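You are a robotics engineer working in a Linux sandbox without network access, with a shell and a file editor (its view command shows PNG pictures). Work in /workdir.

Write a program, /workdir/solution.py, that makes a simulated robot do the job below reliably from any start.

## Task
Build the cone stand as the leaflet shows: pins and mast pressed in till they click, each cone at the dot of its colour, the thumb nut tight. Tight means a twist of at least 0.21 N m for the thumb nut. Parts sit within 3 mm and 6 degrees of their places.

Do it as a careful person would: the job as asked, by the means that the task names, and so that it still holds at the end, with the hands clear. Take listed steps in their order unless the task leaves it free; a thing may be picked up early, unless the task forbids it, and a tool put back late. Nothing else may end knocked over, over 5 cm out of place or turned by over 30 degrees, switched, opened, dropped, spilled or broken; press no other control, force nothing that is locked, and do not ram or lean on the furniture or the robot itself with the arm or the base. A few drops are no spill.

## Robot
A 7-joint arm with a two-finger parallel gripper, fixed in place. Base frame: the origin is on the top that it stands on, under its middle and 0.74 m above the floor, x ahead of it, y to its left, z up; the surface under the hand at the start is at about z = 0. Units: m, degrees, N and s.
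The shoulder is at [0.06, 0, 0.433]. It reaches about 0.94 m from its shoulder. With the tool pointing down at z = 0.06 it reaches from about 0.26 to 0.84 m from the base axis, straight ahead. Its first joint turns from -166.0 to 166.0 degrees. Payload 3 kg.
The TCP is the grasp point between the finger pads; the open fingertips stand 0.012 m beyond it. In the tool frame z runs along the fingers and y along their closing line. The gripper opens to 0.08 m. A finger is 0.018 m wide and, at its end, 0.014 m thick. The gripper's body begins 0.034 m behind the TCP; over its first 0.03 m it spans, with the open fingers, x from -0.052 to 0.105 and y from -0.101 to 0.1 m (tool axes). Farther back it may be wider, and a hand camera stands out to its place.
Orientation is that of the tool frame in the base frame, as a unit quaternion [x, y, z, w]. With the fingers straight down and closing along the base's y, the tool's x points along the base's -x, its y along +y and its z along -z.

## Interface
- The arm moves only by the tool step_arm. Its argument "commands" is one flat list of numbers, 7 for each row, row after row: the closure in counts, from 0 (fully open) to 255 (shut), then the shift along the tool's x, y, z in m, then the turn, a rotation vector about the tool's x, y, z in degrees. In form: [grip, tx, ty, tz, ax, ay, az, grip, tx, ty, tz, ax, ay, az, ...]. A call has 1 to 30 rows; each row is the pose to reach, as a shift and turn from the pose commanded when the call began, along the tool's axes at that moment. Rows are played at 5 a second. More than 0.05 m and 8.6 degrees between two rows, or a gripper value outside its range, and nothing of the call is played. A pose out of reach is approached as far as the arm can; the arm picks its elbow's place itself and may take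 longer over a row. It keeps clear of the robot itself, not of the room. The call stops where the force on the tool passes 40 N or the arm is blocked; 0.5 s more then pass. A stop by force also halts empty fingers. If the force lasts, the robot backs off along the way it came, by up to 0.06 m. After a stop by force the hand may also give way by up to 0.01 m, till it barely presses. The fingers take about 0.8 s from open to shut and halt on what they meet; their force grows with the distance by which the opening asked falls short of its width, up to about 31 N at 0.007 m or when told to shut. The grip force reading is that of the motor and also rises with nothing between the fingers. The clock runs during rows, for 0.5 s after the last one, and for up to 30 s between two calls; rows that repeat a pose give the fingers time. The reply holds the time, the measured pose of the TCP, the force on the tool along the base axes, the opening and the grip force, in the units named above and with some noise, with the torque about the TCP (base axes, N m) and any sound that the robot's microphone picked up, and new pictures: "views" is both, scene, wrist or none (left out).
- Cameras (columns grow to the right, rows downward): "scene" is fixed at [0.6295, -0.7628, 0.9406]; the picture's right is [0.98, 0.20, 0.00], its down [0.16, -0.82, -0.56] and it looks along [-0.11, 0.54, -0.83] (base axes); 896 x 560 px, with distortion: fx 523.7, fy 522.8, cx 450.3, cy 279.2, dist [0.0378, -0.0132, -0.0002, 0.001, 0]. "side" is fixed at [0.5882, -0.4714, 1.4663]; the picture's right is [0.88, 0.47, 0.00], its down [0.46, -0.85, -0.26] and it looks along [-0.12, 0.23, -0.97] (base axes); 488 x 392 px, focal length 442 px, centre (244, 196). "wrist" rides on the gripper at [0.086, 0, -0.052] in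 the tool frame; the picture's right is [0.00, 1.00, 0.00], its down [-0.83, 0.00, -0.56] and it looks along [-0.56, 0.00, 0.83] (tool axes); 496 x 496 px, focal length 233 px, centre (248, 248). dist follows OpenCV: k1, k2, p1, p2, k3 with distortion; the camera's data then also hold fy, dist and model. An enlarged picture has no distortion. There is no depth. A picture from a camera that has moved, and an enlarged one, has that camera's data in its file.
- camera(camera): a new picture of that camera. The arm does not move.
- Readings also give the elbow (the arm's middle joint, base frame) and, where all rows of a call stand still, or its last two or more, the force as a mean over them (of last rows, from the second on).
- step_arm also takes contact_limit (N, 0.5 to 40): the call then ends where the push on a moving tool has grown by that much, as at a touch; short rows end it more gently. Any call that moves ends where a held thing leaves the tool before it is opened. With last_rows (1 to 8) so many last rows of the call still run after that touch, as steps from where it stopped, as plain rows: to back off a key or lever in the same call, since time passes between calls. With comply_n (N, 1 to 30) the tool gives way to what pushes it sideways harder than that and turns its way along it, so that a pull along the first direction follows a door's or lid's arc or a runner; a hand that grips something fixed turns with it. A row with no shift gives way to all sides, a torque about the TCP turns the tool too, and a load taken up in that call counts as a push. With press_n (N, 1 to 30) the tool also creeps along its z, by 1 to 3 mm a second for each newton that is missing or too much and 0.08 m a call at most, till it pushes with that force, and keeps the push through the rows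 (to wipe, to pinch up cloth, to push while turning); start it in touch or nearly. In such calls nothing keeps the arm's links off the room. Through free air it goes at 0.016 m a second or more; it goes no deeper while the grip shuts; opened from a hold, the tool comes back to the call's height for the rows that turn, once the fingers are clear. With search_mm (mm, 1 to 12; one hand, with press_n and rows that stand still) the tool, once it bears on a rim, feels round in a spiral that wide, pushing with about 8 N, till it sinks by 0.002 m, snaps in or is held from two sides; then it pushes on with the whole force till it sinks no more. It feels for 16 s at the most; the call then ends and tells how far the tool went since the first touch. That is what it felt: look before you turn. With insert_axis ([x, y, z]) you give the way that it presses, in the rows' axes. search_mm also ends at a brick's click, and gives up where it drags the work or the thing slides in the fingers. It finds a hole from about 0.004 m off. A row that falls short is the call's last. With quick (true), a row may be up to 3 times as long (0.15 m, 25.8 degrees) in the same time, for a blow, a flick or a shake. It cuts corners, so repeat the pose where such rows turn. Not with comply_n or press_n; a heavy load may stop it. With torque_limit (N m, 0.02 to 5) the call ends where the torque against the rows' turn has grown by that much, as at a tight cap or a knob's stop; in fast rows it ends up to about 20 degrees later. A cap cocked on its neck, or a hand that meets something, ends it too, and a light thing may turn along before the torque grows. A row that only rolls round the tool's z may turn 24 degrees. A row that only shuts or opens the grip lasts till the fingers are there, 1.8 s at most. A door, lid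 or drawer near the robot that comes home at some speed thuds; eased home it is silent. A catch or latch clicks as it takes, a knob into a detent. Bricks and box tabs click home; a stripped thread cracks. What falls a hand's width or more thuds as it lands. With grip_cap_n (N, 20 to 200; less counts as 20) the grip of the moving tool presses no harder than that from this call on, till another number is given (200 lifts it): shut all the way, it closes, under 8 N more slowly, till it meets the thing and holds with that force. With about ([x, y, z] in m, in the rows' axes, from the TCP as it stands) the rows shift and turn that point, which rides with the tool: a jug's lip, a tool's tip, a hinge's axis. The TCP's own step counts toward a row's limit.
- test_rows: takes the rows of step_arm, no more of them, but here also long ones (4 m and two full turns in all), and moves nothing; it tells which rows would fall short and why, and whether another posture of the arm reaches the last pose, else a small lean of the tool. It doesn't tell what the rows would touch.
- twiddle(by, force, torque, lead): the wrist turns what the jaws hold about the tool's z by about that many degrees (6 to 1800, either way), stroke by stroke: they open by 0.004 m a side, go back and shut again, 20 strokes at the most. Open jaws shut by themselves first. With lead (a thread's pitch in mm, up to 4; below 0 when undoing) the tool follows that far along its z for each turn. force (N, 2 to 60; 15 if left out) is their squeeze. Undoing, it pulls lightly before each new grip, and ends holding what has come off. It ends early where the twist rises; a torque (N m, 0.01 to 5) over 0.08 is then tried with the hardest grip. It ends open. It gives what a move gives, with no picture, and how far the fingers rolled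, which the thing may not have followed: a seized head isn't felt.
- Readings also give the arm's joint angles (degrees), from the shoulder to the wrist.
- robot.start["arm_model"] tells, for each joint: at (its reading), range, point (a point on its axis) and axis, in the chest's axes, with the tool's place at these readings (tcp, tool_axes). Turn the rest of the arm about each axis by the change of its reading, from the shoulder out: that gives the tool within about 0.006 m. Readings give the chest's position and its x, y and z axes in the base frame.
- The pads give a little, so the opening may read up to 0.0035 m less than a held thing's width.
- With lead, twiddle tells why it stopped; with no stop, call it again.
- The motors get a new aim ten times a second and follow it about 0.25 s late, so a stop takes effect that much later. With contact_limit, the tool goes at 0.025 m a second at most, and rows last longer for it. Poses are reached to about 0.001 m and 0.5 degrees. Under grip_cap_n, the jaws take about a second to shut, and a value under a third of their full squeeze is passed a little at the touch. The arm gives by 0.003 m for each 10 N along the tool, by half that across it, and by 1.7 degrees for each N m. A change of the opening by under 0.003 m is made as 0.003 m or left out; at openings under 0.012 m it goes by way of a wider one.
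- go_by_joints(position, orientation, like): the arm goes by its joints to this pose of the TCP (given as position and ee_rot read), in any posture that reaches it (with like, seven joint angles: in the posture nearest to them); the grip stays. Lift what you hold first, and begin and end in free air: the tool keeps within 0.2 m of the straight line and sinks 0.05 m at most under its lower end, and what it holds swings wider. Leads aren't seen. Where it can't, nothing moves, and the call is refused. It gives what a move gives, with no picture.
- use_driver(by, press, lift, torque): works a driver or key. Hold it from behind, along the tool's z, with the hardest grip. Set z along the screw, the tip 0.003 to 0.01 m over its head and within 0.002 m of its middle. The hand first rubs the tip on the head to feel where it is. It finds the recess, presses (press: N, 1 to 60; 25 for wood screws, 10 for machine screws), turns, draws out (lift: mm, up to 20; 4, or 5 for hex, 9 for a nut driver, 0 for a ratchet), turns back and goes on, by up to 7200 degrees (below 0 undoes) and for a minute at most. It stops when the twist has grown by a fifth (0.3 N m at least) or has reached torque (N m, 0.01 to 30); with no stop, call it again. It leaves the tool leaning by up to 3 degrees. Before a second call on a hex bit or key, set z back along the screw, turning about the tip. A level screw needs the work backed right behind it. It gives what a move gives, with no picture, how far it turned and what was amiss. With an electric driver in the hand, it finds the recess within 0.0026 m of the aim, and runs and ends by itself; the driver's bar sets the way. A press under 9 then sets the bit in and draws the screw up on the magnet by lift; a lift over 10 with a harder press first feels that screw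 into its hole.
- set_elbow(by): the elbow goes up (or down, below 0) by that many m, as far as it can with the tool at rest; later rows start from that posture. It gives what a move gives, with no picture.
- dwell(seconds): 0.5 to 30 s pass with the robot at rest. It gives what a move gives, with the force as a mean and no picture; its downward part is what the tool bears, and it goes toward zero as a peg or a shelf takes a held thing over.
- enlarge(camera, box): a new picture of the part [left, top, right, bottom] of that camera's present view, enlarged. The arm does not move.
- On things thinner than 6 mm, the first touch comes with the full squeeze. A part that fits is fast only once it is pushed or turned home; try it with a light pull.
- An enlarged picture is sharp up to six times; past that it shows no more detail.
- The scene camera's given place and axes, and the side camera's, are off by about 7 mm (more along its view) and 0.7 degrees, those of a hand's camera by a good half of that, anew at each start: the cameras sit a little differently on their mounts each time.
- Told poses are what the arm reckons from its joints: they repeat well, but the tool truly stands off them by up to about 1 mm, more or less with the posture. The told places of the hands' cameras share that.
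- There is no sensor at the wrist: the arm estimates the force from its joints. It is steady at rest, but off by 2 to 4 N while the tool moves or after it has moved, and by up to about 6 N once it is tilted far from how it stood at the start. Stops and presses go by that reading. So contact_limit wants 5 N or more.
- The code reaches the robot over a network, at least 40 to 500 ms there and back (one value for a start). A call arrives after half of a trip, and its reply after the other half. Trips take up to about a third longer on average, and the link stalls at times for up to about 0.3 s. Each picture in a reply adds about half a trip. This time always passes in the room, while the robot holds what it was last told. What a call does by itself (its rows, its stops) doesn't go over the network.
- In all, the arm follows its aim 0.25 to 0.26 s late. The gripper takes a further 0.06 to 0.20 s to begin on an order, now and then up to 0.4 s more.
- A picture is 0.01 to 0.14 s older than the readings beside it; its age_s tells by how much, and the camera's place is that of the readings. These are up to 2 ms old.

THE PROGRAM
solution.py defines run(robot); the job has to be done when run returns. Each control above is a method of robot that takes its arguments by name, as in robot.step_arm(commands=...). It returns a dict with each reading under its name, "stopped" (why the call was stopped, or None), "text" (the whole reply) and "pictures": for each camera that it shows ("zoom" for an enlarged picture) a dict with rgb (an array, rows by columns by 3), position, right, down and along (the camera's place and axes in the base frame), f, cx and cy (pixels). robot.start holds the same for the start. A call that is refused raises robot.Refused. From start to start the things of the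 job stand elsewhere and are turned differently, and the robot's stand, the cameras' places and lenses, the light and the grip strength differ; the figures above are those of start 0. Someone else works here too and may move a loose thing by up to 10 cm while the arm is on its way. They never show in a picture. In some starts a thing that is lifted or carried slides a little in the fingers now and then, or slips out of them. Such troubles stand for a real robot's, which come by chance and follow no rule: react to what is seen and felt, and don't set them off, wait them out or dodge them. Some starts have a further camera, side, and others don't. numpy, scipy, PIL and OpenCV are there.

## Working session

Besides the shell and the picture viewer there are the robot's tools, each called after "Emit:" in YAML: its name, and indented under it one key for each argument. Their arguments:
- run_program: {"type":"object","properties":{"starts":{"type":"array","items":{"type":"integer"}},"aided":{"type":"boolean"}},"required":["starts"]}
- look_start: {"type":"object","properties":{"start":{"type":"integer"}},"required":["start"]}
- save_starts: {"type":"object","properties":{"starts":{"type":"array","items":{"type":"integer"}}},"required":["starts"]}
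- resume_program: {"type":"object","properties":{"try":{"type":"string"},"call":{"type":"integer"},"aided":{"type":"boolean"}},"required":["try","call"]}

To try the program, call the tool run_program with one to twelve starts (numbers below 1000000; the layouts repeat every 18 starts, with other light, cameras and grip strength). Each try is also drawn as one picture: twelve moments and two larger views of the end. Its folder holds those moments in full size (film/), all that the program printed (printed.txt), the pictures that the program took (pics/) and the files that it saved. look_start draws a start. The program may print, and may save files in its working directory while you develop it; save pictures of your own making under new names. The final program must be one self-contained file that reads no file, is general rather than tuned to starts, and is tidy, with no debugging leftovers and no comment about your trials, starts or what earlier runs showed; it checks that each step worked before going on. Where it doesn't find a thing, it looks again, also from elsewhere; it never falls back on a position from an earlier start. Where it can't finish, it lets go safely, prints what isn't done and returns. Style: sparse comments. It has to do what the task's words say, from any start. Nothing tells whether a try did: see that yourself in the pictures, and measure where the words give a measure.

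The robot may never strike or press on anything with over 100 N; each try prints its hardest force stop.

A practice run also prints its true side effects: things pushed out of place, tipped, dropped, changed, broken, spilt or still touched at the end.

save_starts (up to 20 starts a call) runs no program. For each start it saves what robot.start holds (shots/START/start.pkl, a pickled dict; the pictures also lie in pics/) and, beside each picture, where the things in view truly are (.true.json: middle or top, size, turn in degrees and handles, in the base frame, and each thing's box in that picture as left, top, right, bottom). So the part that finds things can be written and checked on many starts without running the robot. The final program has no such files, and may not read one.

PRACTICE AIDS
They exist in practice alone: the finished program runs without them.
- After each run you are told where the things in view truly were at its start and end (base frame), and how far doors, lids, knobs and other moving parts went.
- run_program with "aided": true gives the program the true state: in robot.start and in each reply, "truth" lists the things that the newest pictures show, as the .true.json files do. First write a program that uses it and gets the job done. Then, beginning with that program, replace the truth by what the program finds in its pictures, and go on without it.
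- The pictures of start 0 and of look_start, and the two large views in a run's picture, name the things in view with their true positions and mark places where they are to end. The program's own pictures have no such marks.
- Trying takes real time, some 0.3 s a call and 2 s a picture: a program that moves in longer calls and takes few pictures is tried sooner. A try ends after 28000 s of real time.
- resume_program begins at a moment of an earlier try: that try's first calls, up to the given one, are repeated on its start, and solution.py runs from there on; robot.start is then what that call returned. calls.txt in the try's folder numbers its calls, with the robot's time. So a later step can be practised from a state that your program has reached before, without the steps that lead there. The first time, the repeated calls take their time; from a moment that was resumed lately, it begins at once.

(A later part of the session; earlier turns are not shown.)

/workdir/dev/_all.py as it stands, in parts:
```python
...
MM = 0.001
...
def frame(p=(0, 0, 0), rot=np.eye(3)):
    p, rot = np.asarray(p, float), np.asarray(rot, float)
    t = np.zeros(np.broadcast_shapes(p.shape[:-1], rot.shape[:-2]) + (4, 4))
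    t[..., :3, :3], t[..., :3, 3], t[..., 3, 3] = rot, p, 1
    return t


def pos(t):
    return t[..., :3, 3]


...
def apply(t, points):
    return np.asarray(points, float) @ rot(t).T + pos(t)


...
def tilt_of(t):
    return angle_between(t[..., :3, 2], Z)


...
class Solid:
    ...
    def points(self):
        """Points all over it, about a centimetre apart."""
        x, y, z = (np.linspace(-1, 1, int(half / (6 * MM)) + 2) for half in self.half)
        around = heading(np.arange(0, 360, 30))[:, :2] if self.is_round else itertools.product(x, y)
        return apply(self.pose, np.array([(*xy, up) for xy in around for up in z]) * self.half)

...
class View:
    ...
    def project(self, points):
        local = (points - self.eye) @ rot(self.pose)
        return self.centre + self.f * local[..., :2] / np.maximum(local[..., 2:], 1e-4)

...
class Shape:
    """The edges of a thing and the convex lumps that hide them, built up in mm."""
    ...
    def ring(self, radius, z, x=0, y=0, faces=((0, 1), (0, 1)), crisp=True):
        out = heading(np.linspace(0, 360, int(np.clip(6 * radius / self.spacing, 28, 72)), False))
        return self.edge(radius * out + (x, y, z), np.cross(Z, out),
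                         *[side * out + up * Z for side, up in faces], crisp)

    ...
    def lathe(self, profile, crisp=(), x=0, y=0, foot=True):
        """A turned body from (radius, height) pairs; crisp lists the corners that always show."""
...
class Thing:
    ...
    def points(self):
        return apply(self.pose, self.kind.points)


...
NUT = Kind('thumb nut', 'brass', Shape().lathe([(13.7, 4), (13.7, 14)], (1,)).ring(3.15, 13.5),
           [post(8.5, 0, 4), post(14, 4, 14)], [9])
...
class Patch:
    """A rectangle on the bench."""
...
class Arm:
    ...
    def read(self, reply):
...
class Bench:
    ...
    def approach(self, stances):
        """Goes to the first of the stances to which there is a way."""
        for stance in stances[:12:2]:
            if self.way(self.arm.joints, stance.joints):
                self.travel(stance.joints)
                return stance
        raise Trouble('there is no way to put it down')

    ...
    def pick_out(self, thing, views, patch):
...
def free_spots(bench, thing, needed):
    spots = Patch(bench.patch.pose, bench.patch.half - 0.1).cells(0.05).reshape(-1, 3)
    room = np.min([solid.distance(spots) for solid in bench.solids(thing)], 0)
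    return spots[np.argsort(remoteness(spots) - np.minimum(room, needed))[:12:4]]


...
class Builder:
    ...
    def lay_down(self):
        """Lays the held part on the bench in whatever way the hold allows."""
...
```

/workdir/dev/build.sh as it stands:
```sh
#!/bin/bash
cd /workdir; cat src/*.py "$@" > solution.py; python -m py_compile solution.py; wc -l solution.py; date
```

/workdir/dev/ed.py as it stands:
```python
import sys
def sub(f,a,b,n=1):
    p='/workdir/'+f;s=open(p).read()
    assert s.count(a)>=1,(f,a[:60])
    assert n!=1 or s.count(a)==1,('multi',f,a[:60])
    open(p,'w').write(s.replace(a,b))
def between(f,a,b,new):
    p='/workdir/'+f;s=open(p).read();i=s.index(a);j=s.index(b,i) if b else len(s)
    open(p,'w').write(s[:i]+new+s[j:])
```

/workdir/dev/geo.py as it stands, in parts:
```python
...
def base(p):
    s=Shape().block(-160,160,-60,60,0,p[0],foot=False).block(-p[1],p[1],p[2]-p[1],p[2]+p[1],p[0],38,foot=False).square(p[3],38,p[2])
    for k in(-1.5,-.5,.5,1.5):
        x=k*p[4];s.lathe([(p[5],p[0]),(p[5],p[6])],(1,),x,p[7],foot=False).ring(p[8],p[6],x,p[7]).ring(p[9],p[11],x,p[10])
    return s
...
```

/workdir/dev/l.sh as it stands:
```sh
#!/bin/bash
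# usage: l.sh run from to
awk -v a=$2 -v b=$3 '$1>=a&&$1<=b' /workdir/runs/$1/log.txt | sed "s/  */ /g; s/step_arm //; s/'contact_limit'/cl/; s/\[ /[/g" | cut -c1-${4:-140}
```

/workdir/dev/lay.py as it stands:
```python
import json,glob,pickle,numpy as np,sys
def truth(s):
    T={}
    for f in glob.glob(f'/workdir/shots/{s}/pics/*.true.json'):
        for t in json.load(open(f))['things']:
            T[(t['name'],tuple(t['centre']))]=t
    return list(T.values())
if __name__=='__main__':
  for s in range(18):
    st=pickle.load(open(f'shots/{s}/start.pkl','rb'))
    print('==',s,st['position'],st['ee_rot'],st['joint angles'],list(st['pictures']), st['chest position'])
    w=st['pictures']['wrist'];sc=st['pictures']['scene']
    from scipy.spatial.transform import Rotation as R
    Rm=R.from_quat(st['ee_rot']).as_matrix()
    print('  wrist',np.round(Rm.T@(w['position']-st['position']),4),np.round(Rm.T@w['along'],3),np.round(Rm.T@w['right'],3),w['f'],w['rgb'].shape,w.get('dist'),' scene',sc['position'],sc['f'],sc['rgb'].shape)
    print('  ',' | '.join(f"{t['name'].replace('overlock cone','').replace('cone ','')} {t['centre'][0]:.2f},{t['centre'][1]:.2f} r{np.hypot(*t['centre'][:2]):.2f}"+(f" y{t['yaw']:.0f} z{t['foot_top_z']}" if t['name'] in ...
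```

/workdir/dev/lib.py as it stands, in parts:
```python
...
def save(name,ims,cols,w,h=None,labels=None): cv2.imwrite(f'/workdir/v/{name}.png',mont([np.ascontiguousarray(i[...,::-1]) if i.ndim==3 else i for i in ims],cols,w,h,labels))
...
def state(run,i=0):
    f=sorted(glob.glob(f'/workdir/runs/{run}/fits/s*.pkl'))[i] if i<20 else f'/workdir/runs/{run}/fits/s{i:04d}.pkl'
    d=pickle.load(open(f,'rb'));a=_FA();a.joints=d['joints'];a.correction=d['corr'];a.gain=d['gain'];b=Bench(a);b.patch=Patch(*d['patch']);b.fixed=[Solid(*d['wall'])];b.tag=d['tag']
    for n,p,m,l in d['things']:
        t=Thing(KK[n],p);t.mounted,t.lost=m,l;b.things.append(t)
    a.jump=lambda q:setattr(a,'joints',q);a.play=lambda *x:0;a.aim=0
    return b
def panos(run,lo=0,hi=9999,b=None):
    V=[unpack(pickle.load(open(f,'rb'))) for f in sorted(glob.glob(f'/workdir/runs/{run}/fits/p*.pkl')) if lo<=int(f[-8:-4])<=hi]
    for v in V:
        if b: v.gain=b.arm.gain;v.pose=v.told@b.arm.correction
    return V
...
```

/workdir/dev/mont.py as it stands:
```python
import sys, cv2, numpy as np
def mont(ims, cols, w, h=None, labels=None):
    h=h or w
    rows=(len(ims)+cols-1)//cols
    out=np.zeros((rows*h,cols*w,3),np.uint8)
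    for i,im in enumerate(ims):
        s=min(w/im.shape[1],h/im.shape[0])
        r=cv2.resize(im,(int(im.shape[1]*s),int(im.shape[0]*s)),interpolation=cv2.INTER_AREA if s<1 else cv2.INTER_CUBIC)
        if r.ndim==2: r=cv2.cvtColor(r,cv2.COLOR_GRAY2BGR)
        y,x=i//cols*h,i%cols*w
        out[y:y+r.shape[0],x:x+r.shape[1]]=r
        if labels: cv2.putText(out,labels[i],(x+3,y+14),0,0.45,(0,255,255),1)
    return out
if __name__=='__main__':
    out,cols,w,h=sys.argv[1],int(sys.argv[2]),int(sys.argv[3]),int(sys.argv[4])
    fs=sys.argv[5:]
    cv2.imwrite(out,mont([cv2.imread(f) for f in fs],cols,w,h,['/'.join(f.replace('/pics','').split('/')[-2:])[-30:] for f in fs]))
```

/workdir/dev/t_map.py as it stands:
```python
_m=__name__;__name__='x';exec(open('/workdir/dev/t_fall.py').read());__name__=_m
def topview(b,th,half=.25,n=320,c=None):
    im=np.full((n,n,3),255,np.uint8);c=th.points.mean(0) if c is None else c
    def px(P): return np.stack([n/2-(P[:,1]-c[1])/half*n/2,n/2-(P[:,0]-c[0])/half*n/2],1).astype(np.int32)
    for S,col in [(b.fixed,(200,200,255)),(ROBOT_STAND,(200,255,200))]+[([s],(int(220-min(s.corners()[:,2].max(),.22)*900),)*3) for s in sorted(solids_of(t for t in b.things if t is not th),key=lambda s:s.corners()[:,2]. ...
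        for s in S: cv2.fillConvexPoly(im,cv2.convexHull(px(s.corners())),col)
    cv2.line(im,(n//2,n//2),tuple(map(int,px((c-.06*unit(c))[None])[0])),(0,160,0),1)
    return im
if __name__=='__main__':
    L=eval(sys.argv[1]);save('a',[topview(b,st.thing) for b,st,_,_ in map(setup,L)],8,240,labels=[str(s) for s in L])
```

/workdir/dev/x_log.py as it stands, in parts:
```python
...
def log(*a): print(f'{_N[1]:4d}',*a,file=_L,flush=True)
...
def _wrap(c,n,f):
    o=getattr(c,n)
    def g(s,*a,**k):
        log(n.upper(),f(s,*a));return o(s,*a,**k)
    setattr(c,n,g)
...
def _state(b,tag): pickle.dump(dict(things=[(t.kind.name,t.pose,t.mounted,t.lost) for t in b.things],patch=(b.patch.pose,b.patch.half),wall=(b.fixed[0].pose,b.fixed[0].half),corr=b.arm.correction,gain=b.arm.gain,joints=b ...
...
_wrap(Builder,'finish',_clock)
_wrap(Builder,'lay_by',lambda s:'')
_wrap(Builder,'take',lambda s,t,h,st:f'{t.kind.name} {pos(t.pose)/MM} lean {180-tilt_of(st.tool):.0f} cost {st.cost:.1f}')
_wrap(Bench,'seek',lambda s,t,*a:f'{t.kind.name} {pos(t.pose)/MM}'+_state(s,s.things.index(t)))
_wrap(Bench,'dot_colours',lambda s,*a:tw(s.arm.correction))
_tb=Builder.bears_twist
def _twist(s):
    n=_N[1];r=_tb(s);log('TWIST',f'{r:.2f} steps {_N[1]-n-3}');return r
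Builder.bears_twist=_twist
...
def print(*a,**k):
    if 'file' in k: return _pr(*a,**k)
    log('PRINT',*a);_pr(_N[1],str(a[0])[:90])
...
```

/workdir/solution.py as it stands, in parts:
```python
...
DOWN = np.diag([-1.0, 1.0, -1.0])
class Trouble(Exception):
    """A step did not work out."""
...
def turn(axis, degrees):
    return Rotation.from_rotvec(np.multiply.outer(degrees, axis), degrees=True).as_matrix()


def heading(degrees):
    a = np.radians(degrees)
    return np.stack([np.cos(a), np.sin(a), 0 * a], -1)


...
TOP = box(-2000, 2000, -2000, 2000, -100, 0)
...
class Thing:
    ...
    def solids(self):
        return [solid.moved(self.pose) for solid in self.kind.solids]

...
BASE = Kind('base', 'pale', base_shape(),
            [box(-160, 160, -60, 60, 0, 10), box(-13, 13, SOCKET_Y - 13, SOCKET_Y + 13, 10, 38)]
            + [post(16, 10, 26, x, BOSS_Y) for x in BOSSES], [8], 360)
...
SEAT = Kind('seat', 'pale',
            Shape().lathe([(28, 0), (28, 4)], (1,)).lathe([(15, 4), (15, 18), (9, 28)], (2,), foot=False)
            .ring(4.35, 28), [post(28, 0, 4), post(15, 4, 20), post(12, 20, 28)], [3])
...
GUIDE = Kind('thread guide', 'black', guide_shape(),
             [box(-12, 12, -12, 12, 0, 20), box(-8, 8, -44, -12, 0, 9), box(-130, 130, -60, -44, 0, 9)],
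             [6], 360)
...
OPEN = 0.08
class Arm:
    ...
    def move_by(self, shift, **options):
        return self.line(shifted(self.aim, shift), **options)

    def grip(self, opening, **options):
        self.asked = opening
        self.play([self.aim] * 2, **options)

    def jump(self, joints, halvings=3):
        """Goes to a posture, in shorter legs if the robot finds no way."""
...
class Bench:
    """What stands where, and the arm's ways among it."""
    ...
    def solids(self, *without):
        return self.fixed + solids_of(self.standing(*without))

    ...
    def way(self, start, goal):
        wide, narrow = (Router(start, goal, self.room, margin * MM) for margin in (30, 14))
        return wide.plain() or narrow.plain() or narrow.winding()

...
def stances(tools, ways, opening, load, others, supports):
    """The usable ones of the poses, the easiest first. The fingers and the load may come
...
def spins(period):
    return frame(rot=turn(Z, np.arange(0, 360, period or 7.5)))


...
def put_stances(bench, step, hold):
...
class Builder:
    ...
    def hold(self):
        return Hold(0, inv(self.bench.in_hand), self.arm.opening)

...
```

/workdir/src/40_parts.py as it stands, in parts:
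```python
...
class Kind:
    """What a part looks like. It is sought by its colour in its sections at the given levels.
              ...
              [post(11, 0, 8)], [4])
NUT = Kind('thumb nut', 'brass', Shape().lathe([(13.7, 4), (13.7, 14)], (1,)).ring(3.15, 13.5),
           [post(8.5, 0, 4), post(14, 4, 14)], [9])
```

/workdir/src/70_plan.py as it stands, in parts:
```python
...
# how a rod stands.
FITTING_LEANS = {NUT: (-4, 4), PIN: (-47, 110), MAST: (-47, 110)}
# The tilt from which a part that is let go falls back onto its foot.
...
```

View /workdir/v/a.png

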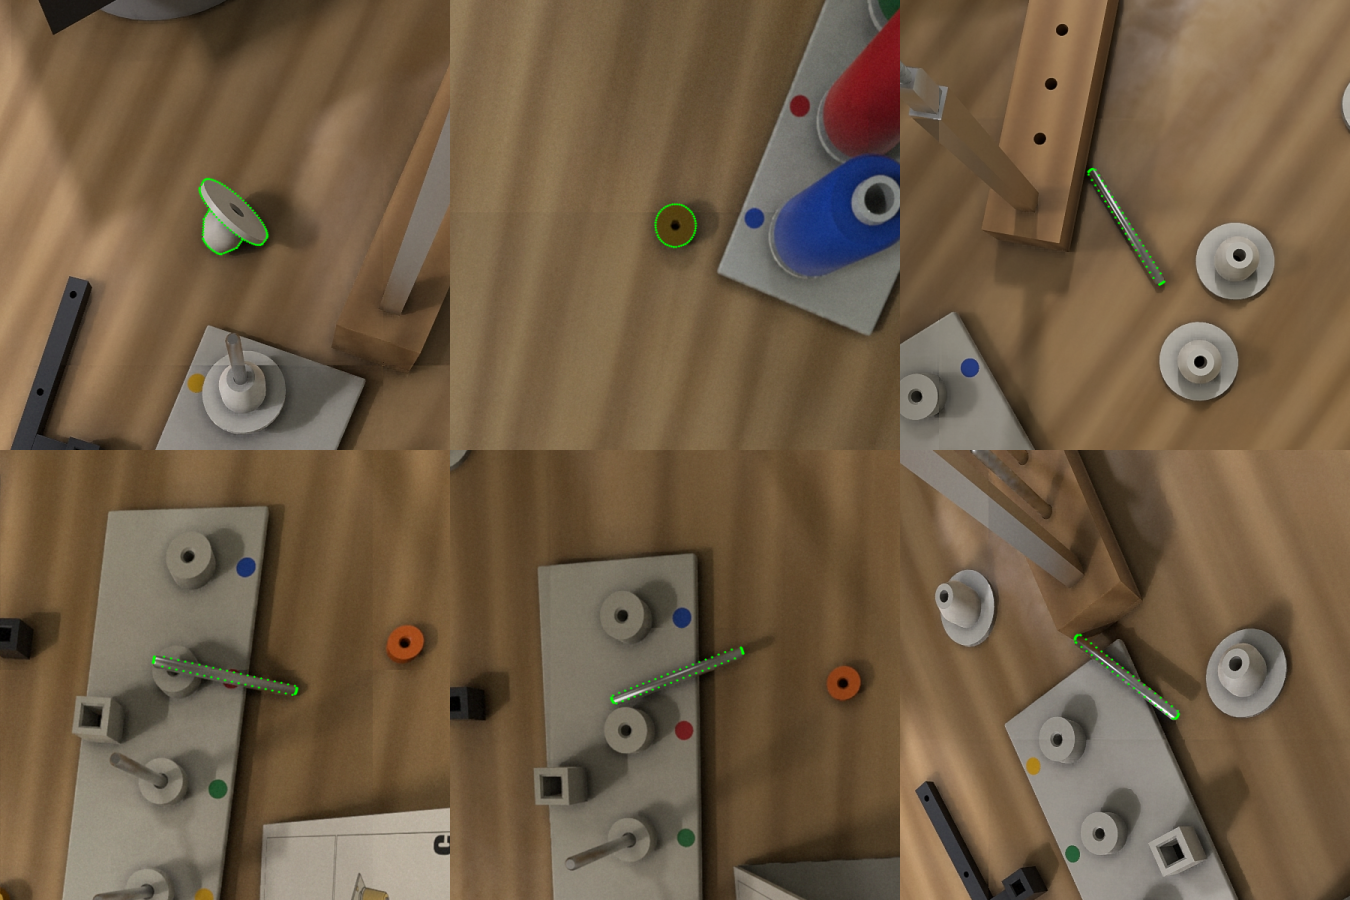

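```bash
cd /workdir; sed -i 's/PIN: (-47, 110), MAST: (-47, 110)/PIN: (-44, 110), MAST: (-44, 110)/' src/70_plan.py; cat > /tmp/a.py <<'E'
exec(open('/workdir/dev/lib.py').read())
_sf=settle_freely
def settle_freely(k,g,*a):
    r=_sf(k,g,*a);print(round(tilt_of(g)),(pos(g)/MM).round(),'->',round(tilt_of(r[0])),(pos(r[0])/MM).round(1),round(r[1],2));return r
run,n='016_start148',1192
b=state(run,n);th=b.things[b.tag];V=panos(run,n,n+34,b);last=th.points.mean(0)*(1,1,0)
p=b.pick_out(th,V[:3],Patch(frame(last),(.2,.2)))
ims=[]
for v in V[:3]:
    c=v.project(apply(p,NUT.middle)).astype(int);ims.append(cv2.resize(v.rgb[c[1]-45:c[1]+45,c[0]-45:c[0]+45],None,fx=4,fy=4))
import subprocess
for l in subprocess.getoutput("grep -h 'thumb nut' /workdir/runs/016_start127/log.txt | grep fit").split('\n')[-3:]:
    ims.append(cv2.imread(f'/workdir/runs/016_start127/fits/{int(l.split()[2]):03d}.jpg')[...,::-1])
save('a',ims,6,300)
E
python /tmp/a.py
```

```text
12 [606. 120.   2.] -> 1 [603.9 121.3   0.6] 0.81
0 [603. 120.   0.] -> 5 [604.3 121.9   0.3] 0.77
12 [603. 124.   2.] -> 2 [604.1 121.4   0.3] 0.81
12 [602. 123.   2.] -> 2 [603.4 120.9   0.5] 0.83
12 [606. 121.   2.] -> 1 [603.6 121.    0.3] 0.83
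12 [602. 120.   2.] -> 3 [603.5 120.6   0.3] 0.83
12 [603. 119.   2.] -> 1 [604.  121.2   0.4] 0.82
0 [605. 120.   0.] -> 1 [603.6 121.2   0.2] 0.83
24 [607. 119.   3.] -> 3 [604.4 121.    0.4] 0.81
180 [603. 123.  14.] -> 174 [604.7 121.5  18.4] 0.91
126 [596. 119.  20.] -> 145 [598.5 120.   17. ] 0.74
24 [607. 124.   3.] -> 2 [604.1 121.4   0.3] 0.82
```

View /workdir/v/a.png

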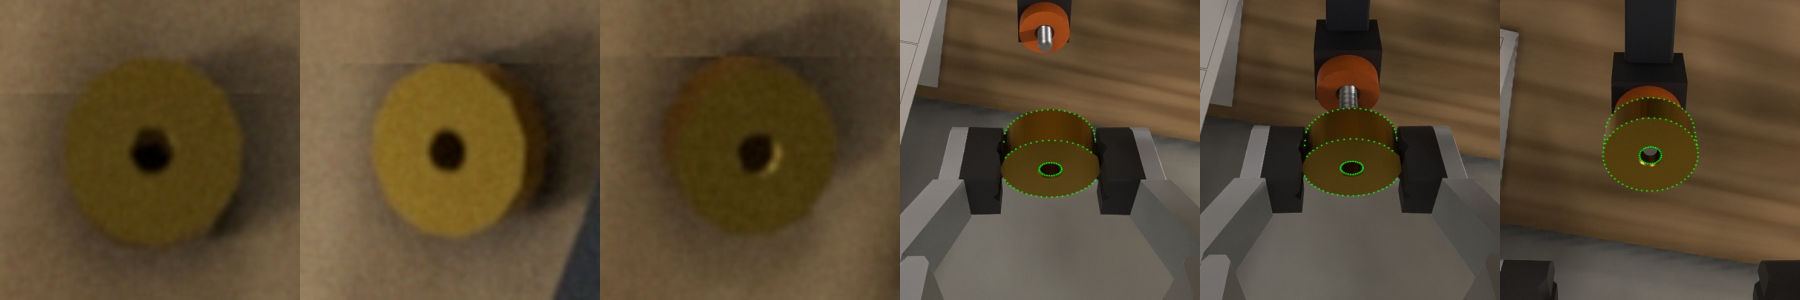

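```bash
cd /workdir; cat > /tmp/e.py <<'E'
import sys;sys.path.insert(0,'dev')
from ed import *
sub('src/40_parts.py',"""NUT = Kind('thumb nut', 'brass', Shape().lathe([(13.7, 4), (13.7, 14)], (1,)).ring(3.15, 13.5),
""","""NUT = Kind('thumb nut', 'brass',
           Shape().lathe([(13.7, 4), (13.7, 14)], (1,)).ring(3.15, 13.5)
           .ring(8.5, 0, faces=[(0, -1)] * 2).ring(3.15, 0, faces=[(0, -1)] * 2),
""")
E
python /tmp/e.py; python /tmp/a.py | grep -E "^(180|126)"; timeout 560 python dev/t_plan.py
```

```text
 0  57s
 1  50s
 2  47s
 3  pin:-24:9+1  73s
 4  51s
 5 early blue early gree early wash 64s
 6  51s
 7  54s
 8  54s
 9  54s
10  49s
11  49s
12  seat:32:10+6  56s
13  49s
14  48s
15  52s
16  48s
17  45s
```

```bash
cd /workdir; cat > dev/x_inject.py <<'E'

_S=int(os.getcwd().split('start')[-1])
_PLAN={0:(0,5,15),1:(8,12,13),2:(2,6,9),3:(3,4,10),4:(1,7,14),5:(2,5,11)}[_S//18%6]
_CUR=[None,-1];_RNG=np.random.default_rng(_S);_DONE=set();_F=dict(sweep=0,rest=0)
_co=Builder.carry_out
def _carry(s,st):
    if st.base.kind is BASE: _CUR[1]+=1
    _F.update(sweep=0,rest=0)
    return _co(s,st)
Builder.carry_out=_carry
_put=Builder.put
def _put2(s,st):
    arm,bench=s.arm,s.bench
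    if _F['rest']:
        _F['rest']=0;log('INJECT rest');s.lay_down();raise Trouble('test rest')
    if _CUR[1] in _PLAN and _CUR[1] not in _DONE and st.base.kind is BASE:
        _DONE.add(_CUR[1]);stance=put_stances(bench,st,s.hold())[0];W=[arm.joints]+(bench.way(arm.joints,stance.joints) or [arm.joints])
        if st.thing.kind in (SEAT,NUT,GUIDE):
            c=free_spots(bench,st.thing,.2)[0];T=frame(c+.22*Z)@spins(15)@frame(rot=DOWN@turn(Y,85))
            bench.approach(stances(T,.02*Z,.05,None,bench.solids(),[TOP]))
        else:
            u=_RNG.uniform(0.2,.9)*(len(W)-1);i=int(u)
            for q in W[1:i+1]+[W[i]+(u-i)*(W[i+1]-W[i])]: arm.jump(q)
        log('INJECT drop',st.thing.kind.name,pos(arm.tool)/MM)
        arm.asked=OPEN;arm.move_by(.01*heading(_RNG.uniform(0,360)),step=.003);arm.grip(0)
        _F.update(sweep=_RNG.uniform()<.4,rest=_RNG.uniform()<.3 and st.thing.kind is not SEAT)
        raise Trouble('test drop')
    return _put(s,st)
Builder.put=_put2
_cg=choose_grip
def choose_grip(b,st):
    if _F['sweep']: _F['sweep']=0;log('INJECT sweep');return None
    return _cg(b,st)
E
cat > /tmp/e.py <<'E'
import sys;sys.path.insert(0,'dev')
from ed import *
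sub('dev/x_log.py',"_wrap(Builder,'lay_by',lambda s:'')","_wrap(Builder,'lay_by',lambda s:'')\n_wrap(Builder,'lay_down',lambda s:f'lean {s.hold().lean:.0f}')\n_wrap(Builder,'sweep',lambda s,t:f'{t.kind.name} {t.points.mean(0)/MM}'+_state(s.bench,s.bench.things.index(t)))\n_sk=Bench.seek\ndef _seek(s,t):\n    _sk(s,t);log('FOUND',t.kind.name,t.points.mean(0)/MM,f'tilt {tilt_of(t.pose):.0f}')\nBench.seek=_seek")
sub('dev/x_log.py',"lean {180-tilt_of(st.tool):.0f} cost","lean {h.lean:.0f} slant {180-tilt_of(st.tool):.0f} cost")
E
python /tmp/e.py; dev/build.sh dev/x_log.py dev/x_inject.py; python -c "import ast;ast.parse(open('solution.py').read())"; python -m pyflakes solution.py 2>/dev/null | head
```

```text
2268 solution.py
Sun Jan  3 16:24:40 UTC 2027
```

Emit:
run_program:
  starts: [217,236,256,276,297,319]
  aided: true

```text
start 217: the program ran to its end; ended at 889 s after 597 calls; force stops 0; side effects: none; picture: runs/017_start217/film.png
truly, at the start (base frame, m): cone stand base middle [0.509, 0.335, 0.019], turned 13.0 degrees; cone seat middle [0.197, 0.172, 0.014], turned 19.0 degrees; yellow overlock cone middle [0.801, 0.227, 0.055], turned 2.0 degrees; cone seat middle [0.318, 0.598, 0.014], turned 153.0 degrees; green overlock cone middle [0.677, 0.144, 0.055], turned 71.0 degrees; cone seat middle [-0.01, 0.38, 0.014], turned -42.0 degrees; red overlock cone middle [0.816, 0.346, 0.055], turned 142.0 degrees; cone seat middle [0.258, 0.277, 0.014], turned -49.0 degrees; blue overlock cone middle [0.729, 0.365, 0.055], turned -169.0 degrees; thread guide middle [0.425, 0.125, 0.01], turned -29.0 degrees; thick washer middle [0.757, 0.167, 0.004], turned 44.0 degrees; spool pin middle [0.129, 0.391, 0.055], turned -2.0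 degrees; spool pin middle [0.169, 0.39, 0.055], turned -2.0 degrees; spool pin middle [0.209, 0.389, 0.055], turned -2.0 degrees; spool pin middle [0.249, 0.387, 0.055], turned -2.0 degrees; square mast middle [0.294, 0.386, 0.115], turned -2.0 degrees
truly, at the end (base frame, m): cone stand base middle [0.509, 0.335, 0.019], turned 13.0 degrees; cone seat middle [0.398, 0.297, 0.04], turned -95.0 degrees; yellow overlock cone middle [0.801, 0.227, 0.055], turned 2.0 degrees; cone seat middle [0.318, 0.598, 0.014], turned 153.0 degrees; green overlock cone middle [0.677, 0.144, 0.055], turned 71.0 degrees; cone seat middle [0.095, 0.526, 0.014], turned 178.0 degrees; red overlock cone middle [0.816, 0.346, 0.055], turned 142.0 degrees; cone seat middle [0.258, 0.277, 0.014], turned -49.0 degrees; blue overlock cone middle [0.729, 0.365, 0.055], turned -169.0 degrees; thread guide middle [0.425, 0.125, 0.01], turned -29.0 degrees; thick washer middle [0.757, 0.167, 0.004], turned 44.0 degrees; spool pin middle [0.398, 0.297, 0.06], turned -19.0 degrees; spool pin middle [0.474, 0.314, 0.06], turned -15.0 degrees; spool pin middle [0.55, 0.332, 0.06], turned 51.0 degrees; spool pin middle [0.626, 0.35, 0.06], turned -92.0 degrees; square mast middle [0.294, 0.386, 0.115], turned -2.0 degrees
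91 pin: test drop
128 pin: it is no longer where it was
349 seat: test drop
388 seat: the hand did not get to it: stopped in row 7: the force on the tool changed by as mu
401 seat: the hand did not get to it: stopped in row 7: the force on the tool changed by as mu
441 seat: the hand did not get to it: stopped in row 7: the force on the tool changed by as mu
454 seat: the hand did not get to it: stopped in row 7: the force on the tool changed by as mu
467 seat: the hand did not get to it: stopped in row 6: the force on the tool changed by as mu
480 seat: the hand did not get to it: stopped in row 7: the force on the tool changed by as mu
520 seat: the hand did not get to it: stopped in row 7: the force on the tool changed by as mu
531 seat: the hand did not get to it: stopped in row 7: the force on the tool changed by as mu
542 seat: the hand did not get to it: stopped in row 7: the force on the tool changed by as mu
553 seat: the hand did not get to it: stopped in row 7: the force on the tool changed by as mu
591 seat: the hand did not get to it: stopped in row 7: the force on the tool changed by as mu
593 Not finished: the seat could not be fitted. Still to be fitted: seat, seat, seat, yellow c

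start 236: the program ran to its end; ended at 972 s after 652 calls; force stops 0; side effects: none; picture: runs/017_start236/film.png
truly, at the start (base frame, m): cone stand base middle [0.491, 0.487, 0.019], turned 83.0 degrees; cone seat middle [0.35, 0.214, 0.014], turned -67.0 degrees; yellow overlock cone middle [0.744, 0.039, 0.055], turned 41.0 degrees; cone seat middle [0.343, 0.072, 0.014], turned 179.0 degrees; green overlock cone middle [0.654, 0.308, 0.055], turned -57.0 degrees; cone seat middle [0.207, 0.069, 0.014], turned 107.0 degrees; red overlock cone middle [0.829, 0.244, 0.055], turned -68.0 degrees; cone seat middle [0.149, 0.36, 0.014], turned -4.0 degrees; blue overlock cone middle [0.792, 0.336, 0.055], turned -9.0 degrees; thread guide middle [0.535, 0.148, 0.01], turned 101.0 degrees; thick washer middle [0.365, 0.148, 0.004], turned -81.0 degrees; spool pin middle [0.159, 0.53, 0.055], turned -23.0 degrees; spool pin middle [0.196, 0.514, 0.055], turned -23.0 degrees; spool pin middle [0.233, 0.498, 0.055], turned -23.0 degrees; spool pin middle [0.269, 0.483, 0.055], turned -23.0 degrees; square mast middle [0.311, 0.465, 0.115], turned -23.0 degrees
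truly, at the end (base frame, m): cone stand base middle [0.491, 0.487, 0.019], turned 83.0 degrees; cone seat middle [0.517, 0.602, 0.04], turned 107.0 degrees; yellow overlock cone middle [0.489, 0.37, 0.085], turned 176.0 degrees; cone seat middle [0.508, 0.524, 0.04], turned -158.0 degrees; green overlock cone middle [0.713, 0.402, 0.023], turned -90.0 degrees; cone seat middle [0.489, 0.369, 0.04], turned 32.0 degrees; red overlock cone middle [0.829, 0.244, 0.055], turned -68.0 degrees; cone seat middle [0.499, 0.447, 0.04], turned 106.0 degrees; blue overlock cone middle [0.792, 0.336, 0.055], turned -9.0 degrees; thread guide middle [0.532, 0.147, 0.01], turned 101.0 degrees; thick washer middle [0.365, 0.148, 0.004], turned -81.0 degrees; spool pin middle [0.499, 0.447, 0.06], turned -143.0 degrees; spool pin middle [0.508, 0.524, 0.06], turned 21.0 degrees; spool pin middle [0.517, 0.602, 0.06], turned 91.0 degrees; square mast middle [0.311, 0.465, 0.115], turned -23.0 degrees; thumb nut middle [0.75, 0.27, 0.007], turned -100.0 degrees
256 seat: the arm was stopped on its way: the held thing left the tool; the commanded pose is 
387 yellow cone: test drop
427 yellow cone: lifting it was stopped: stopped in row 8: the held thing left the tool; the c
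496 green cone: the arm was stopped on its way: the held thing left the tool; the commanded po
528 green cone: there was no room to grip it
532 green cone: there was no room to grip it
563 green cone: there was no room to grip it
567 green cone: there was no room to grip it
571 green cone: there was no room to grip it
575 green cone: there was no room to grip it
606 green cone: there was no room to grip it
610 green cone: there was no room to grip it
614 green cone: there was no room to grip it
618 green cone: there was no room to grip it
649 green cone: there was no room to grip it
650 Not finished: the green cone could not be fitted. Still to be fitted: green cone, red cone

start 256: the program ran to its end; ended at 398 s after 307 calls; force stops 0; side effects: none; picture: runs/017_start256/film.png
truly, at the start (base frame, m): cone stand base middle [0.479, 0.24, 0.019], turned -9.0 degrees; cone seat middle [0.222, 0.202, 0.014], turned -81.0 degrees; yellow overlock cone middle [0.83, 0.156, 0.055], turned 59.0 degrees; cone seat middle [0.418, -0.063, 0.014], turned 127.0 degrees; green overlock cone middle [0.727, -0.014, 0.055], turned 69.0 degrees; cone seat middle [0.225, 0.38, 0.014], turned 38.0 degrees; red overlock cone middle [0.84, 0.289, 0.055], turned -22.0 degrees; cone seat middle [0.19, 0.493, 0.014], turned 1.0 degrees; blue overlock cone middle [0.709, 0.255, 0.055], turned -141.0 degrees; thread guide middle [0.404, 0.097, 0.01], turned 3.0 degrees; thick washer middle [0.572, 0.052, 0.004], turned 127.0 degrees; spool pin middle [0.06, 0.285, 0.055], turned 0.0 degrees; spool pin middle [0.1, 0.285, 0.055], turned 0.0 degrees; spool pin middle [0.14, 0.285, 0.055], turned 0.0 degrees; spool pin middle [0.18, 0.285, 0.055],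 turned 0.0 degrees; square mast middle [0.225, 0.285, 0.115], turned 0.0 degrees
truly, at the end (base frame, m): cone stand base middle [0.479, 0.24, 0.019], turned -9.0 degrees; cone seat middle [0.222, 0.202, 0.014], turned -81.0 degrees; yellow overlock cone middle [0.83, 0.156, 0.055], turned 59.0 degrees; cone seat middle [0.418, -0.063, 0.014], turned 127.0 degrees; green overlock cone middle [0.727, -0.014, 0.055], turned 69.0 degrees; cone seat middle [0.225, 0.38, 0.014], turned 38.0 degrees; red overlock cone middle [0.84, 0.289, 0.055], turned -22.0 degrees; cone seat middle [0.19, 0.493, 0.014], turned 1.0 degrees; blue overlock cone middle [0.709, 0.255, 0.055], turned -141.0 degrees; thread guide middle [0.404, 0.097, 0.01], turned 3.0 degrees; thick washer middle [0.572, 0.052, 0.004], turned 127.0 degrees; spool pin middle [0.361, 0.246, 0.06], turned -114.0 degrees; spool pin middle [0.439, 0.234, 0.06], turned 38.0 degrees; spool pin middle [0.264, 0.28, 0.004], turned -164.0 degrees; spool pin middle [0.18, 0.285, 0.055], turned 0.0 degrees; square mast middle [0.225, 0.285, 0.115], turned 0.0 degrees
151 pin: test drop
183 pin: there was no room to grip it
187 pin: there was no room to grip it
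218 pin: there was no room to grip it
222 pin: there was no room to grip it
226 pin: there was no room to grip it
230 pin: there was no room to grip it
261 pin: there was no room to grip it
265 pin: there was no room to grip it
269 pin: there was no room to grip it
273 pin: there was no room to grip it
304 pin: there was no room to grip it
305 Not finished: the pin could not be fitted. Still to be fitted: pin, pin, seat, seat, seat,

start 276: the program ran to its end; ended at 1314 s after 876 calls; force stops 1, the hardest at 52 N; side effects: none; picture: runs/017_start276/film.png
truly, at the start (base frame, m): cone stand base middle [0.628, 0.005, 0.019], turned -160.0 degrees; cone seat middle [0.262, -0.062, 0.014], turned 145.0 degrees; yellow overlock cone middle [0.738, -0.488, 0.055], turned 65.0 degrees; cone seat middle [0.529, 0.176, 0.014], turned -44.0 degrees; green overlock cone middle [0.535, -0.457, 0.055], turned -155.0 degrees; cone seat middle [0.374, 0.344, 0.014], turned -92.0 degrees; red overlock cone middle [0.805, -0.437, 0.055], turned -62.0 degrees; cone seat middle [0.449, 0.207, 0.014], turned -53.0 degrees; blue overlock cone middle [0.795, -0.32, 0.055], turned 113.0 degrees; thread guide middle [0.449, -0.271, 0.01], turned 44.0 degrees; thick washer middle [0.39, -0.149, 0.004], turned 132.0 degrees; spool pin middle [0.244, 0.145, 0.055], turned -22.0 degrees; spool pin middle [0.281, 0.13, 0.055], turned -22.0 degrees; spool pin middle [0.318, 0.115, 0.055], turned -22.0 degrees; spool pin middle [0.355, 0.1, 0.055], turned -22.0 degrees; square mast middle [0.397, 0.083, 0.115], turned -22.0 degrees
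truly, at the end (base frame, m): cone stand base middle [0.628, 0.005, 0.019], turned -160.0 degrees; cone seat middle [0.618, 0.184, 0.014], turned -134.0 degrees; yellow overlock cone middle [0.738, -0.488, 0.055], turned 65.0 degrees; cone seat middle [0.734, 0.055, 0.04], turned -10.0 degrees; green overlock cone middle [0.535, -0.457, 0.055], turned -155.0 degrees; cone seat middle [0.66, 0.03, 0.04], turned -102.0 degrees; red overlock cone middle [0.805, -0.437, 0.055], turned -62.0 degrees; cone seat middle [0.449, 0.207, 0.014], turned -53.0 degrees; blue overlock cone middle [0.795, -0.32, 0.055], turned 113.0 degrees; thread guide middle [0.449, -0.271, 0.01], turned 44.0 degrees; thick washer middle [0.39, -0.149, 0.004], turned 132.0 degrees; spool pin middle [0.734, 0.055, 0.06], turned 70.0 degrees; spool pin middle [0.66, 0.029, 0.06], turned 7.0 degrees; spool pin middle [0.587, 0.003, 0.06], turned 48.0 degrees; spool pin middle [0.514, -0.023, 0.06], turned -167.0 degrees; square mast middle [0.398, 0.086, 0.115], turned -21.0 degrees
240 pin: test drop
281 pin: there was no room to grip it
359 seat: test drop
399 seat: there was no room to grip it
436 seat: the hand did not get to it: stopped in row 6: the force on the tool changed by as mu
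556 seat: the hand did not get to it: stopped in row 2: the force on the tool passed its limit
559 seat: the arm was stopped on its way: the held thing left the tool; the commanded pose is 
654 seat: the hand did not get to it: stopped in row 6: the force on the tool changed by as mu
667 seat: the hand did not get to it: stopped in row 6: the force on the tool changed by as mu
680 seat: the hand did not get to it: stopped in row 7: the force on the tool changed by as mu
720 seat: the hand did not get to it: stopped in row 7: the force on the tool changed by as mu
731 seat: the hand did not get to it: stopped in row 7: the force on the tool changed by as mu
742 seat: the hand did not get to it: stopped in row 7: the force on the tool changed by as mu
753 seat: the hand did not get to it: stopped in row 7: the force on the tool changed by as mu
792 seat: the hand did not get to it: stopped in row 7: the force on the tool changed by as mu
805 seat: the hand did not get to it: stopped in row 7: the force on the tool changed by as mu
818 seat: the hand did not get to it: stopped in row 7: the force on the tool changed by as mu
831 seat: the hand did not get to it: stopped in row 7: the force on the tool changed by as mu
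869 seat: the hand did not get to it: stopped in row 7: the force on the tool changed by as mu
871 Not finished: the seat could not be fitted. Still to be fitted: seat, seat, yellow cone, g

start 297: the program ran to its end; ended at 1305 s after 737 calls; force stops 0; side effects: none; picture: runs/017_start297/film.png
truly, at the start (base frame, m): cone stand base middle [0.524, -0.171, 0.019], turned 135.0 degrees; cone seat middle [0.301, -0.291, 0.014], turned -150.0 degrees; yellow overlock cone middle [0.651, -0.534, 0.055], turned 27.0 degrees; cone seat middle [0.156, -0.31, 0.014], turned 35.0 degrees; green overlock cone middle [0.617, -0.395, 0.055], turned 36.0 degrees; cone seat middle [0.241, 0.057, 0.014], turned -49.0 degrees; red overlock cone middle [0.765, -0.413, 0.055], turned 97.0 degrees; cone seat middle [0.237, -0.083, 0.014], turned -159.0 degrees; blue overlock cone middle [0.69, -0.32, 0.055], turned 175.0 degrees; thread guide middle [0.372, -0.236, 0.01], turned -45.0 degrees; thick washer middle [0.588, -0.007, 0.004], turned 84.0 degrees; spool pin middle [0.238, 0.21, 0.055], turned -46.0 degrees; spool pin middle [0.266, 0.181, 0.055], turned -46.0 degrees; spool pin middle [0.294, 0.152, 0.055], turned -46.0 degrees; spool pin middle [0.321, 0.124, 0.055], turned -46.0 degrees; square mast middle [0.353, 0.091, 0.115], turned -46.0 degrees
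truly, at the end (base frame, m): cone stand base middle [0.524, -0.171, 0.019], turned 135.0 degrees; cone seat middle [0.543, -0.229, 0.024], turned -129.0 degrees; yellow overlock cone middle [0.651, -0.534, 0.055], turned 27.0 degrees; cone seat middle [0.615, -0.244, 0.04], turned 72.0 degrees; green overlock cone middle [0.617, -0.395, 0.055], turned 36.0 degrees; cone seat middle [0.56, -0.189, 0.04], turned -117.0 degrees; red overlock cone middle [0.765, -0.413, 0.055], turned 97.0 degrees; cone seat middle [0.504, -0.134, 0.04], turned -145.0 degrees; blue overlock cone middle [0.69, -0.32, 0.055], turned 175.0 degrees; thread guide middle [0.372, -0.236, 0.01], turned -45.0 degrees; thick washer middle [0.59, 0.008, 0.004], turned 84.0 degrees; spool pin middle [0.615, -0.244, 0.06], turned -95.0 degrees; spool pin middle [0.56, -0.189, 0.06], turned -173.0 degrees; spool pin middle [0.504, -0.135, 0.06], turned 155.0 degrees; spool pin middle [0.449, -0.08, 0.06], turned -142.0 degrees; square mast middle [0.353, 0.091, 0.115], turned -46.0 degrees
126 pin: test drop
165 pin: there was no room to grip it
247 pin: the arm was stopped on its way: the held thing left the tool; the commanded pose is n
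297 pin: lifting it was stopped: stopped in row 6: the held thing left the tool; the commanded
340 pin: lifting it was stopped: stopped in row 4: the held thing left the tool; the commanded
571 seat: test drop
611 seat: there was no room to grip it
725 seat: there was no room to grip it
726 seat: there is no place to look from
727 seat: there is no place to look from
728 seat: there is no place to look from
729 seat: there is no place to look from
730 seat: there is no place to look from
731 seat: there is no place to look from
732 seat: there is no place to look from
733 seat: there is no place to look from
734 seat: there is no place to look from
735 Not finished: the seat could not be fitted. Still to be fitted: seat, yellow cone, green c

start 319: the program ran to its end; ended at 1468 s after 959 calls; force stops 0; side effects: none; picture: runs/017_start319/film.png
truly, at the start (base frame, m): cone stand base middle [0.275, -0.4, 0.019], turned -90.0 degrees; cone seat middle [0.055, -0.164, 0.014], turned 98.0 degrees; yellow overlock cone middle [-0.015, -0.746, 0.055], turned 118.0 degrees; cone seat middle [0.536, -0.003, 0.014], turned 84.0 degrees; green overlock cone middle [0.163, -0.691, 0.055], turned 78.0 degrees; cone seat middle [0.53, -0.209, 0.014], turned -100.0 degrees; red overlock cone middle [0.328, -0.803, 0.055], turned 63.0 degrees; cone seat middle [0.385, -0.352, 0.014], turned 103.0 degrees; blue overlock cone middle [0.314, -0.683, 0.055], turned 101.0 degrees; thread guide middle [0.154, -0.338, 0.01], turned -95.0 degrees; thick washer middle [0.297, -0.607, 0.004], turned -68.0 degrees; spool pin middle [0.257, -0.021, 0.055], turned -75.0 degrees; spool pin middle [0.267, -0.059, 0.055], turned -75.0 degrees; spool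 pin middle [0.277, -0.098, 0.055], turned -75.0 degrees; spool pin middle [0.288, -0.137, 0.055], turned -75.0 degrees; square mast middle [0.299, -0.18, 0.115], turned -75.0 degrees
truly, at the end (base frame, m): cone stand base middle [0.275, -0.4, 0.019], turned -90.0 degrees; cone seat middle [0.263, -0.283, 0.04], turned 23.0 degrees; yellow overlock cone middle [0.263, -0.284, 0.085], turned -47.0 degrees; cone seat middle [0.263, -0.439, 0.04], turned 54.0 degrees; green overlock cone middle [0.263, -0.362, 0.085], turned -177.0 degrees; cone seat middle [0.263, -0.361, 0.04], turned 143.0 degrees; red overlock cone middle [0.263, -0.439, 0.085], turned -102.0 degrees; cone seat middle [0.263, -0.517, 0.04], turned -1.0 degrees; blue overlock cone middle [0.263, -0.517, 0.085], turned -15.0 degrees; thread guide middle [0.291, -0.4, 0.2], turned -90.0 degrees; thick washer middle [0.316, -0.4, 0.214], turned -30.0 degrees; spool pin middle [0.263, -0.283, 0.06], turned -113.0 degrees; spool pin middle [0.263, -0.361, 0.06], turned -77.0 degrees; spool pin middle [0.263, -0.439, 0.06], turned 99.0 degrees; spool pin middle [0.263, -0.517, 0.06], turned 167.0 degrees; square mast middle [0.315, -0.4, 0.12], turned -90.0 degrees
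165 pin: test drop
205 pin: there was no room to grip it
253 pin: test rest
383 seat: it is no longer where it was
429 seat: test drop
468 seat: there was no room to grip it
676 blue cone: test drop
715 blue cone: there was no room to grip it
```

```bash
cd /workdir; dev/l.sh 017_start217 349 402 130 | grep -v "refit base"; echo; dev/l.sh 017_start276 396 445 130; dev/l.sh 017_start276 545 562 150
```

```text
 349 PRINT seat: test drop
 350 dwell {'seconds': 1} [0. 533.4 239.9] F [1.81 -0.41 1.47] op 0.0 
 351 DROP 0.02
 351 SEEK seat [-16.8 533.45 238.64]
 378 FOUND seat [91.96 519.06 16.37] tilt 179
 381 TAKE seat [91.75 519.01 28.94] lean 152 slant 27 cost 1.7
 385 fit 50 refit seat 0.76 n92 [0.8 -0.1 0. 0. -0. 2. ]
 387 fit 51 refit seat 0.80 n106 [0.6 0.4 0. -0. 0. -1.3]
 388 {cl: 12} [93.5 520.5 42.9] F [-0.3 1.8 2.1] op 45.9 stopped in row 7: TOUCH 
 388 PRINT seat: the hand did not get to it: stopped in row 7: the force on the tool changed by as much as was asked; the commande
 389 dwell {'seconds': 1} [93.3 519.3 43.1] F [0.33 1. 0.04] op 45.9 
 394 TAKE seat [93.16 519.39 28.94] lean 152 slant 27 cost 1.7
 398 fit 52 refit seat 0.76 n93 [-0.5 -0.5 0. 0. -0. 3.3]
 400 fit 53 refit seat 0.77 n107 [0.7 0.2 0. 0. -0. 0.7]
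 401 {cl: 12} [93.7 520.2 43. ] F [-0.8 1. -0.3] op 45.9 stopped in row 7: TOUCH 
 401 PRINT seat: the hand did not get to it: stopped in row 7: the force on the tool changed by as much as was asked; the commande
 402 dwell {'seconds': 1} [93.7 520.1 43. ] F [-0.96 1.22 0.49] op 45.9 

 396 {cl: 10} [744.8 -246.4 18. ] F [0.1 1. 1.4] op 0.0 
 397 {cl: 12} [684.7 -186.8 18.2] F [0.6 -0.4 0.4] op 0.0 
 399 PRINT seat: there was no room to grip it
 400 dwell {'seconds': 1} [691.3 -192.6 87.7] F [0.45 1.38 1.62] op 39.9 
 400 SEEK seat [703.35 -215.92 24.75]
 427 FOUND seat [658.23 -171.85 17.2 ] tilt 127
 430 TAKE seat [648.93 -175.64 24.77] lean -89 slant 38 cost 2.7
 433 fit 39 refit seat 0.99 n74 [-0.3 -0.3 0. 0. -0. 0.2]
 435 fit 40 refit seat 0.98 n74 [0.2 0.1 0. -0. -0. 0.5]
 436 {cl: 12} [659. -170.8 44.5] F [0.7 0.2 -0.1] op 55.9 stopped in row 6: TOUCH 
 436 PRINT seat: the hand did not get to it: stopped in row 6: the force on the tool changed by as much as was asked; the commande
 437 dwell {'seconds': 1} [658.7 -171.8 44.5] F [1.17 0.46 -0.38] op 46.0 
 438 SEEK seat [648.83 -175.82 24.77]
 547 FOUND seat [528.82 176.61 12.57] tilt 0
 551 fit 41 refit washer 0.96 n99 [0.1 -0.5 0. 0. 0. -0. ]
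 552 fit 42 refit thumb nut 0.89 n118 [-0.1 -0.4 0. 0. 0. -0. ]
 552 TAKE seat [528.82 176.61 0. ] lean 8 slant 8 cost 1.1
 553 go_by_joints {} [532.6 177.3 80.2] F [4.6 -1.5 16.9] op 45.8 
 554 {} [532.5 177.3 80.2] F [4.26 -1.52 16.85] op 45.8 
 555 fit 43 refit seat 0.56 n151 [-0. -0.3 0. 0. -0. -0. ]
 556 {} [538.3 180.3 76.9] F [0.8 2.5 2.7] op 48.5 stopped in row 2: the force on the tool passed its limit at 52 N (the readings are from after the s
 556 PRINT seat: the hand did not get to it: stopped in row 2: the force on the tool passed its limit at 52 N (the readings are from after the stop); 
 557 dwell {'seconds': 1} [538.5 180. 76.9] F [0.94 2.94 3.62] op 47.9 {'stops so far': '1, the hardest at 52 N'}
 558 {} [530.6 176.6 77.3] F [1.4 1.1 12.7] op 47.9 {'stops so far': '1, the hardest at 52 N'}
 559 go_by_joints {} [537.6 175.3 87.1] F [0.5 1.4 -0.6] op 46.2 the held thing left the tool {'stops so far': '1, the hardest at 52 N'}
 559 PRINT seat: the arm was stopped on its way: the held thing left the tool; the commanded pose is now the measured one
 560 dwell {'seconds': 1} [536.8 175.2 87. ] F [1.24 1.16 -0.23] op 46.2 {'stops so far': '1, the hardest at 52 N'}
 561 go_by_joints {} [593.4 154.5 327.2] F [0.1 1.2 -1.7] op 46.2 {'stops so far': '1, the hardest at 52 N'}
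 562 {} [593.5 154.5 327.1] F [0.22 1.36 -1.64] op 46.2 {'stops so far': '1, the hardest at 52 N'}
```

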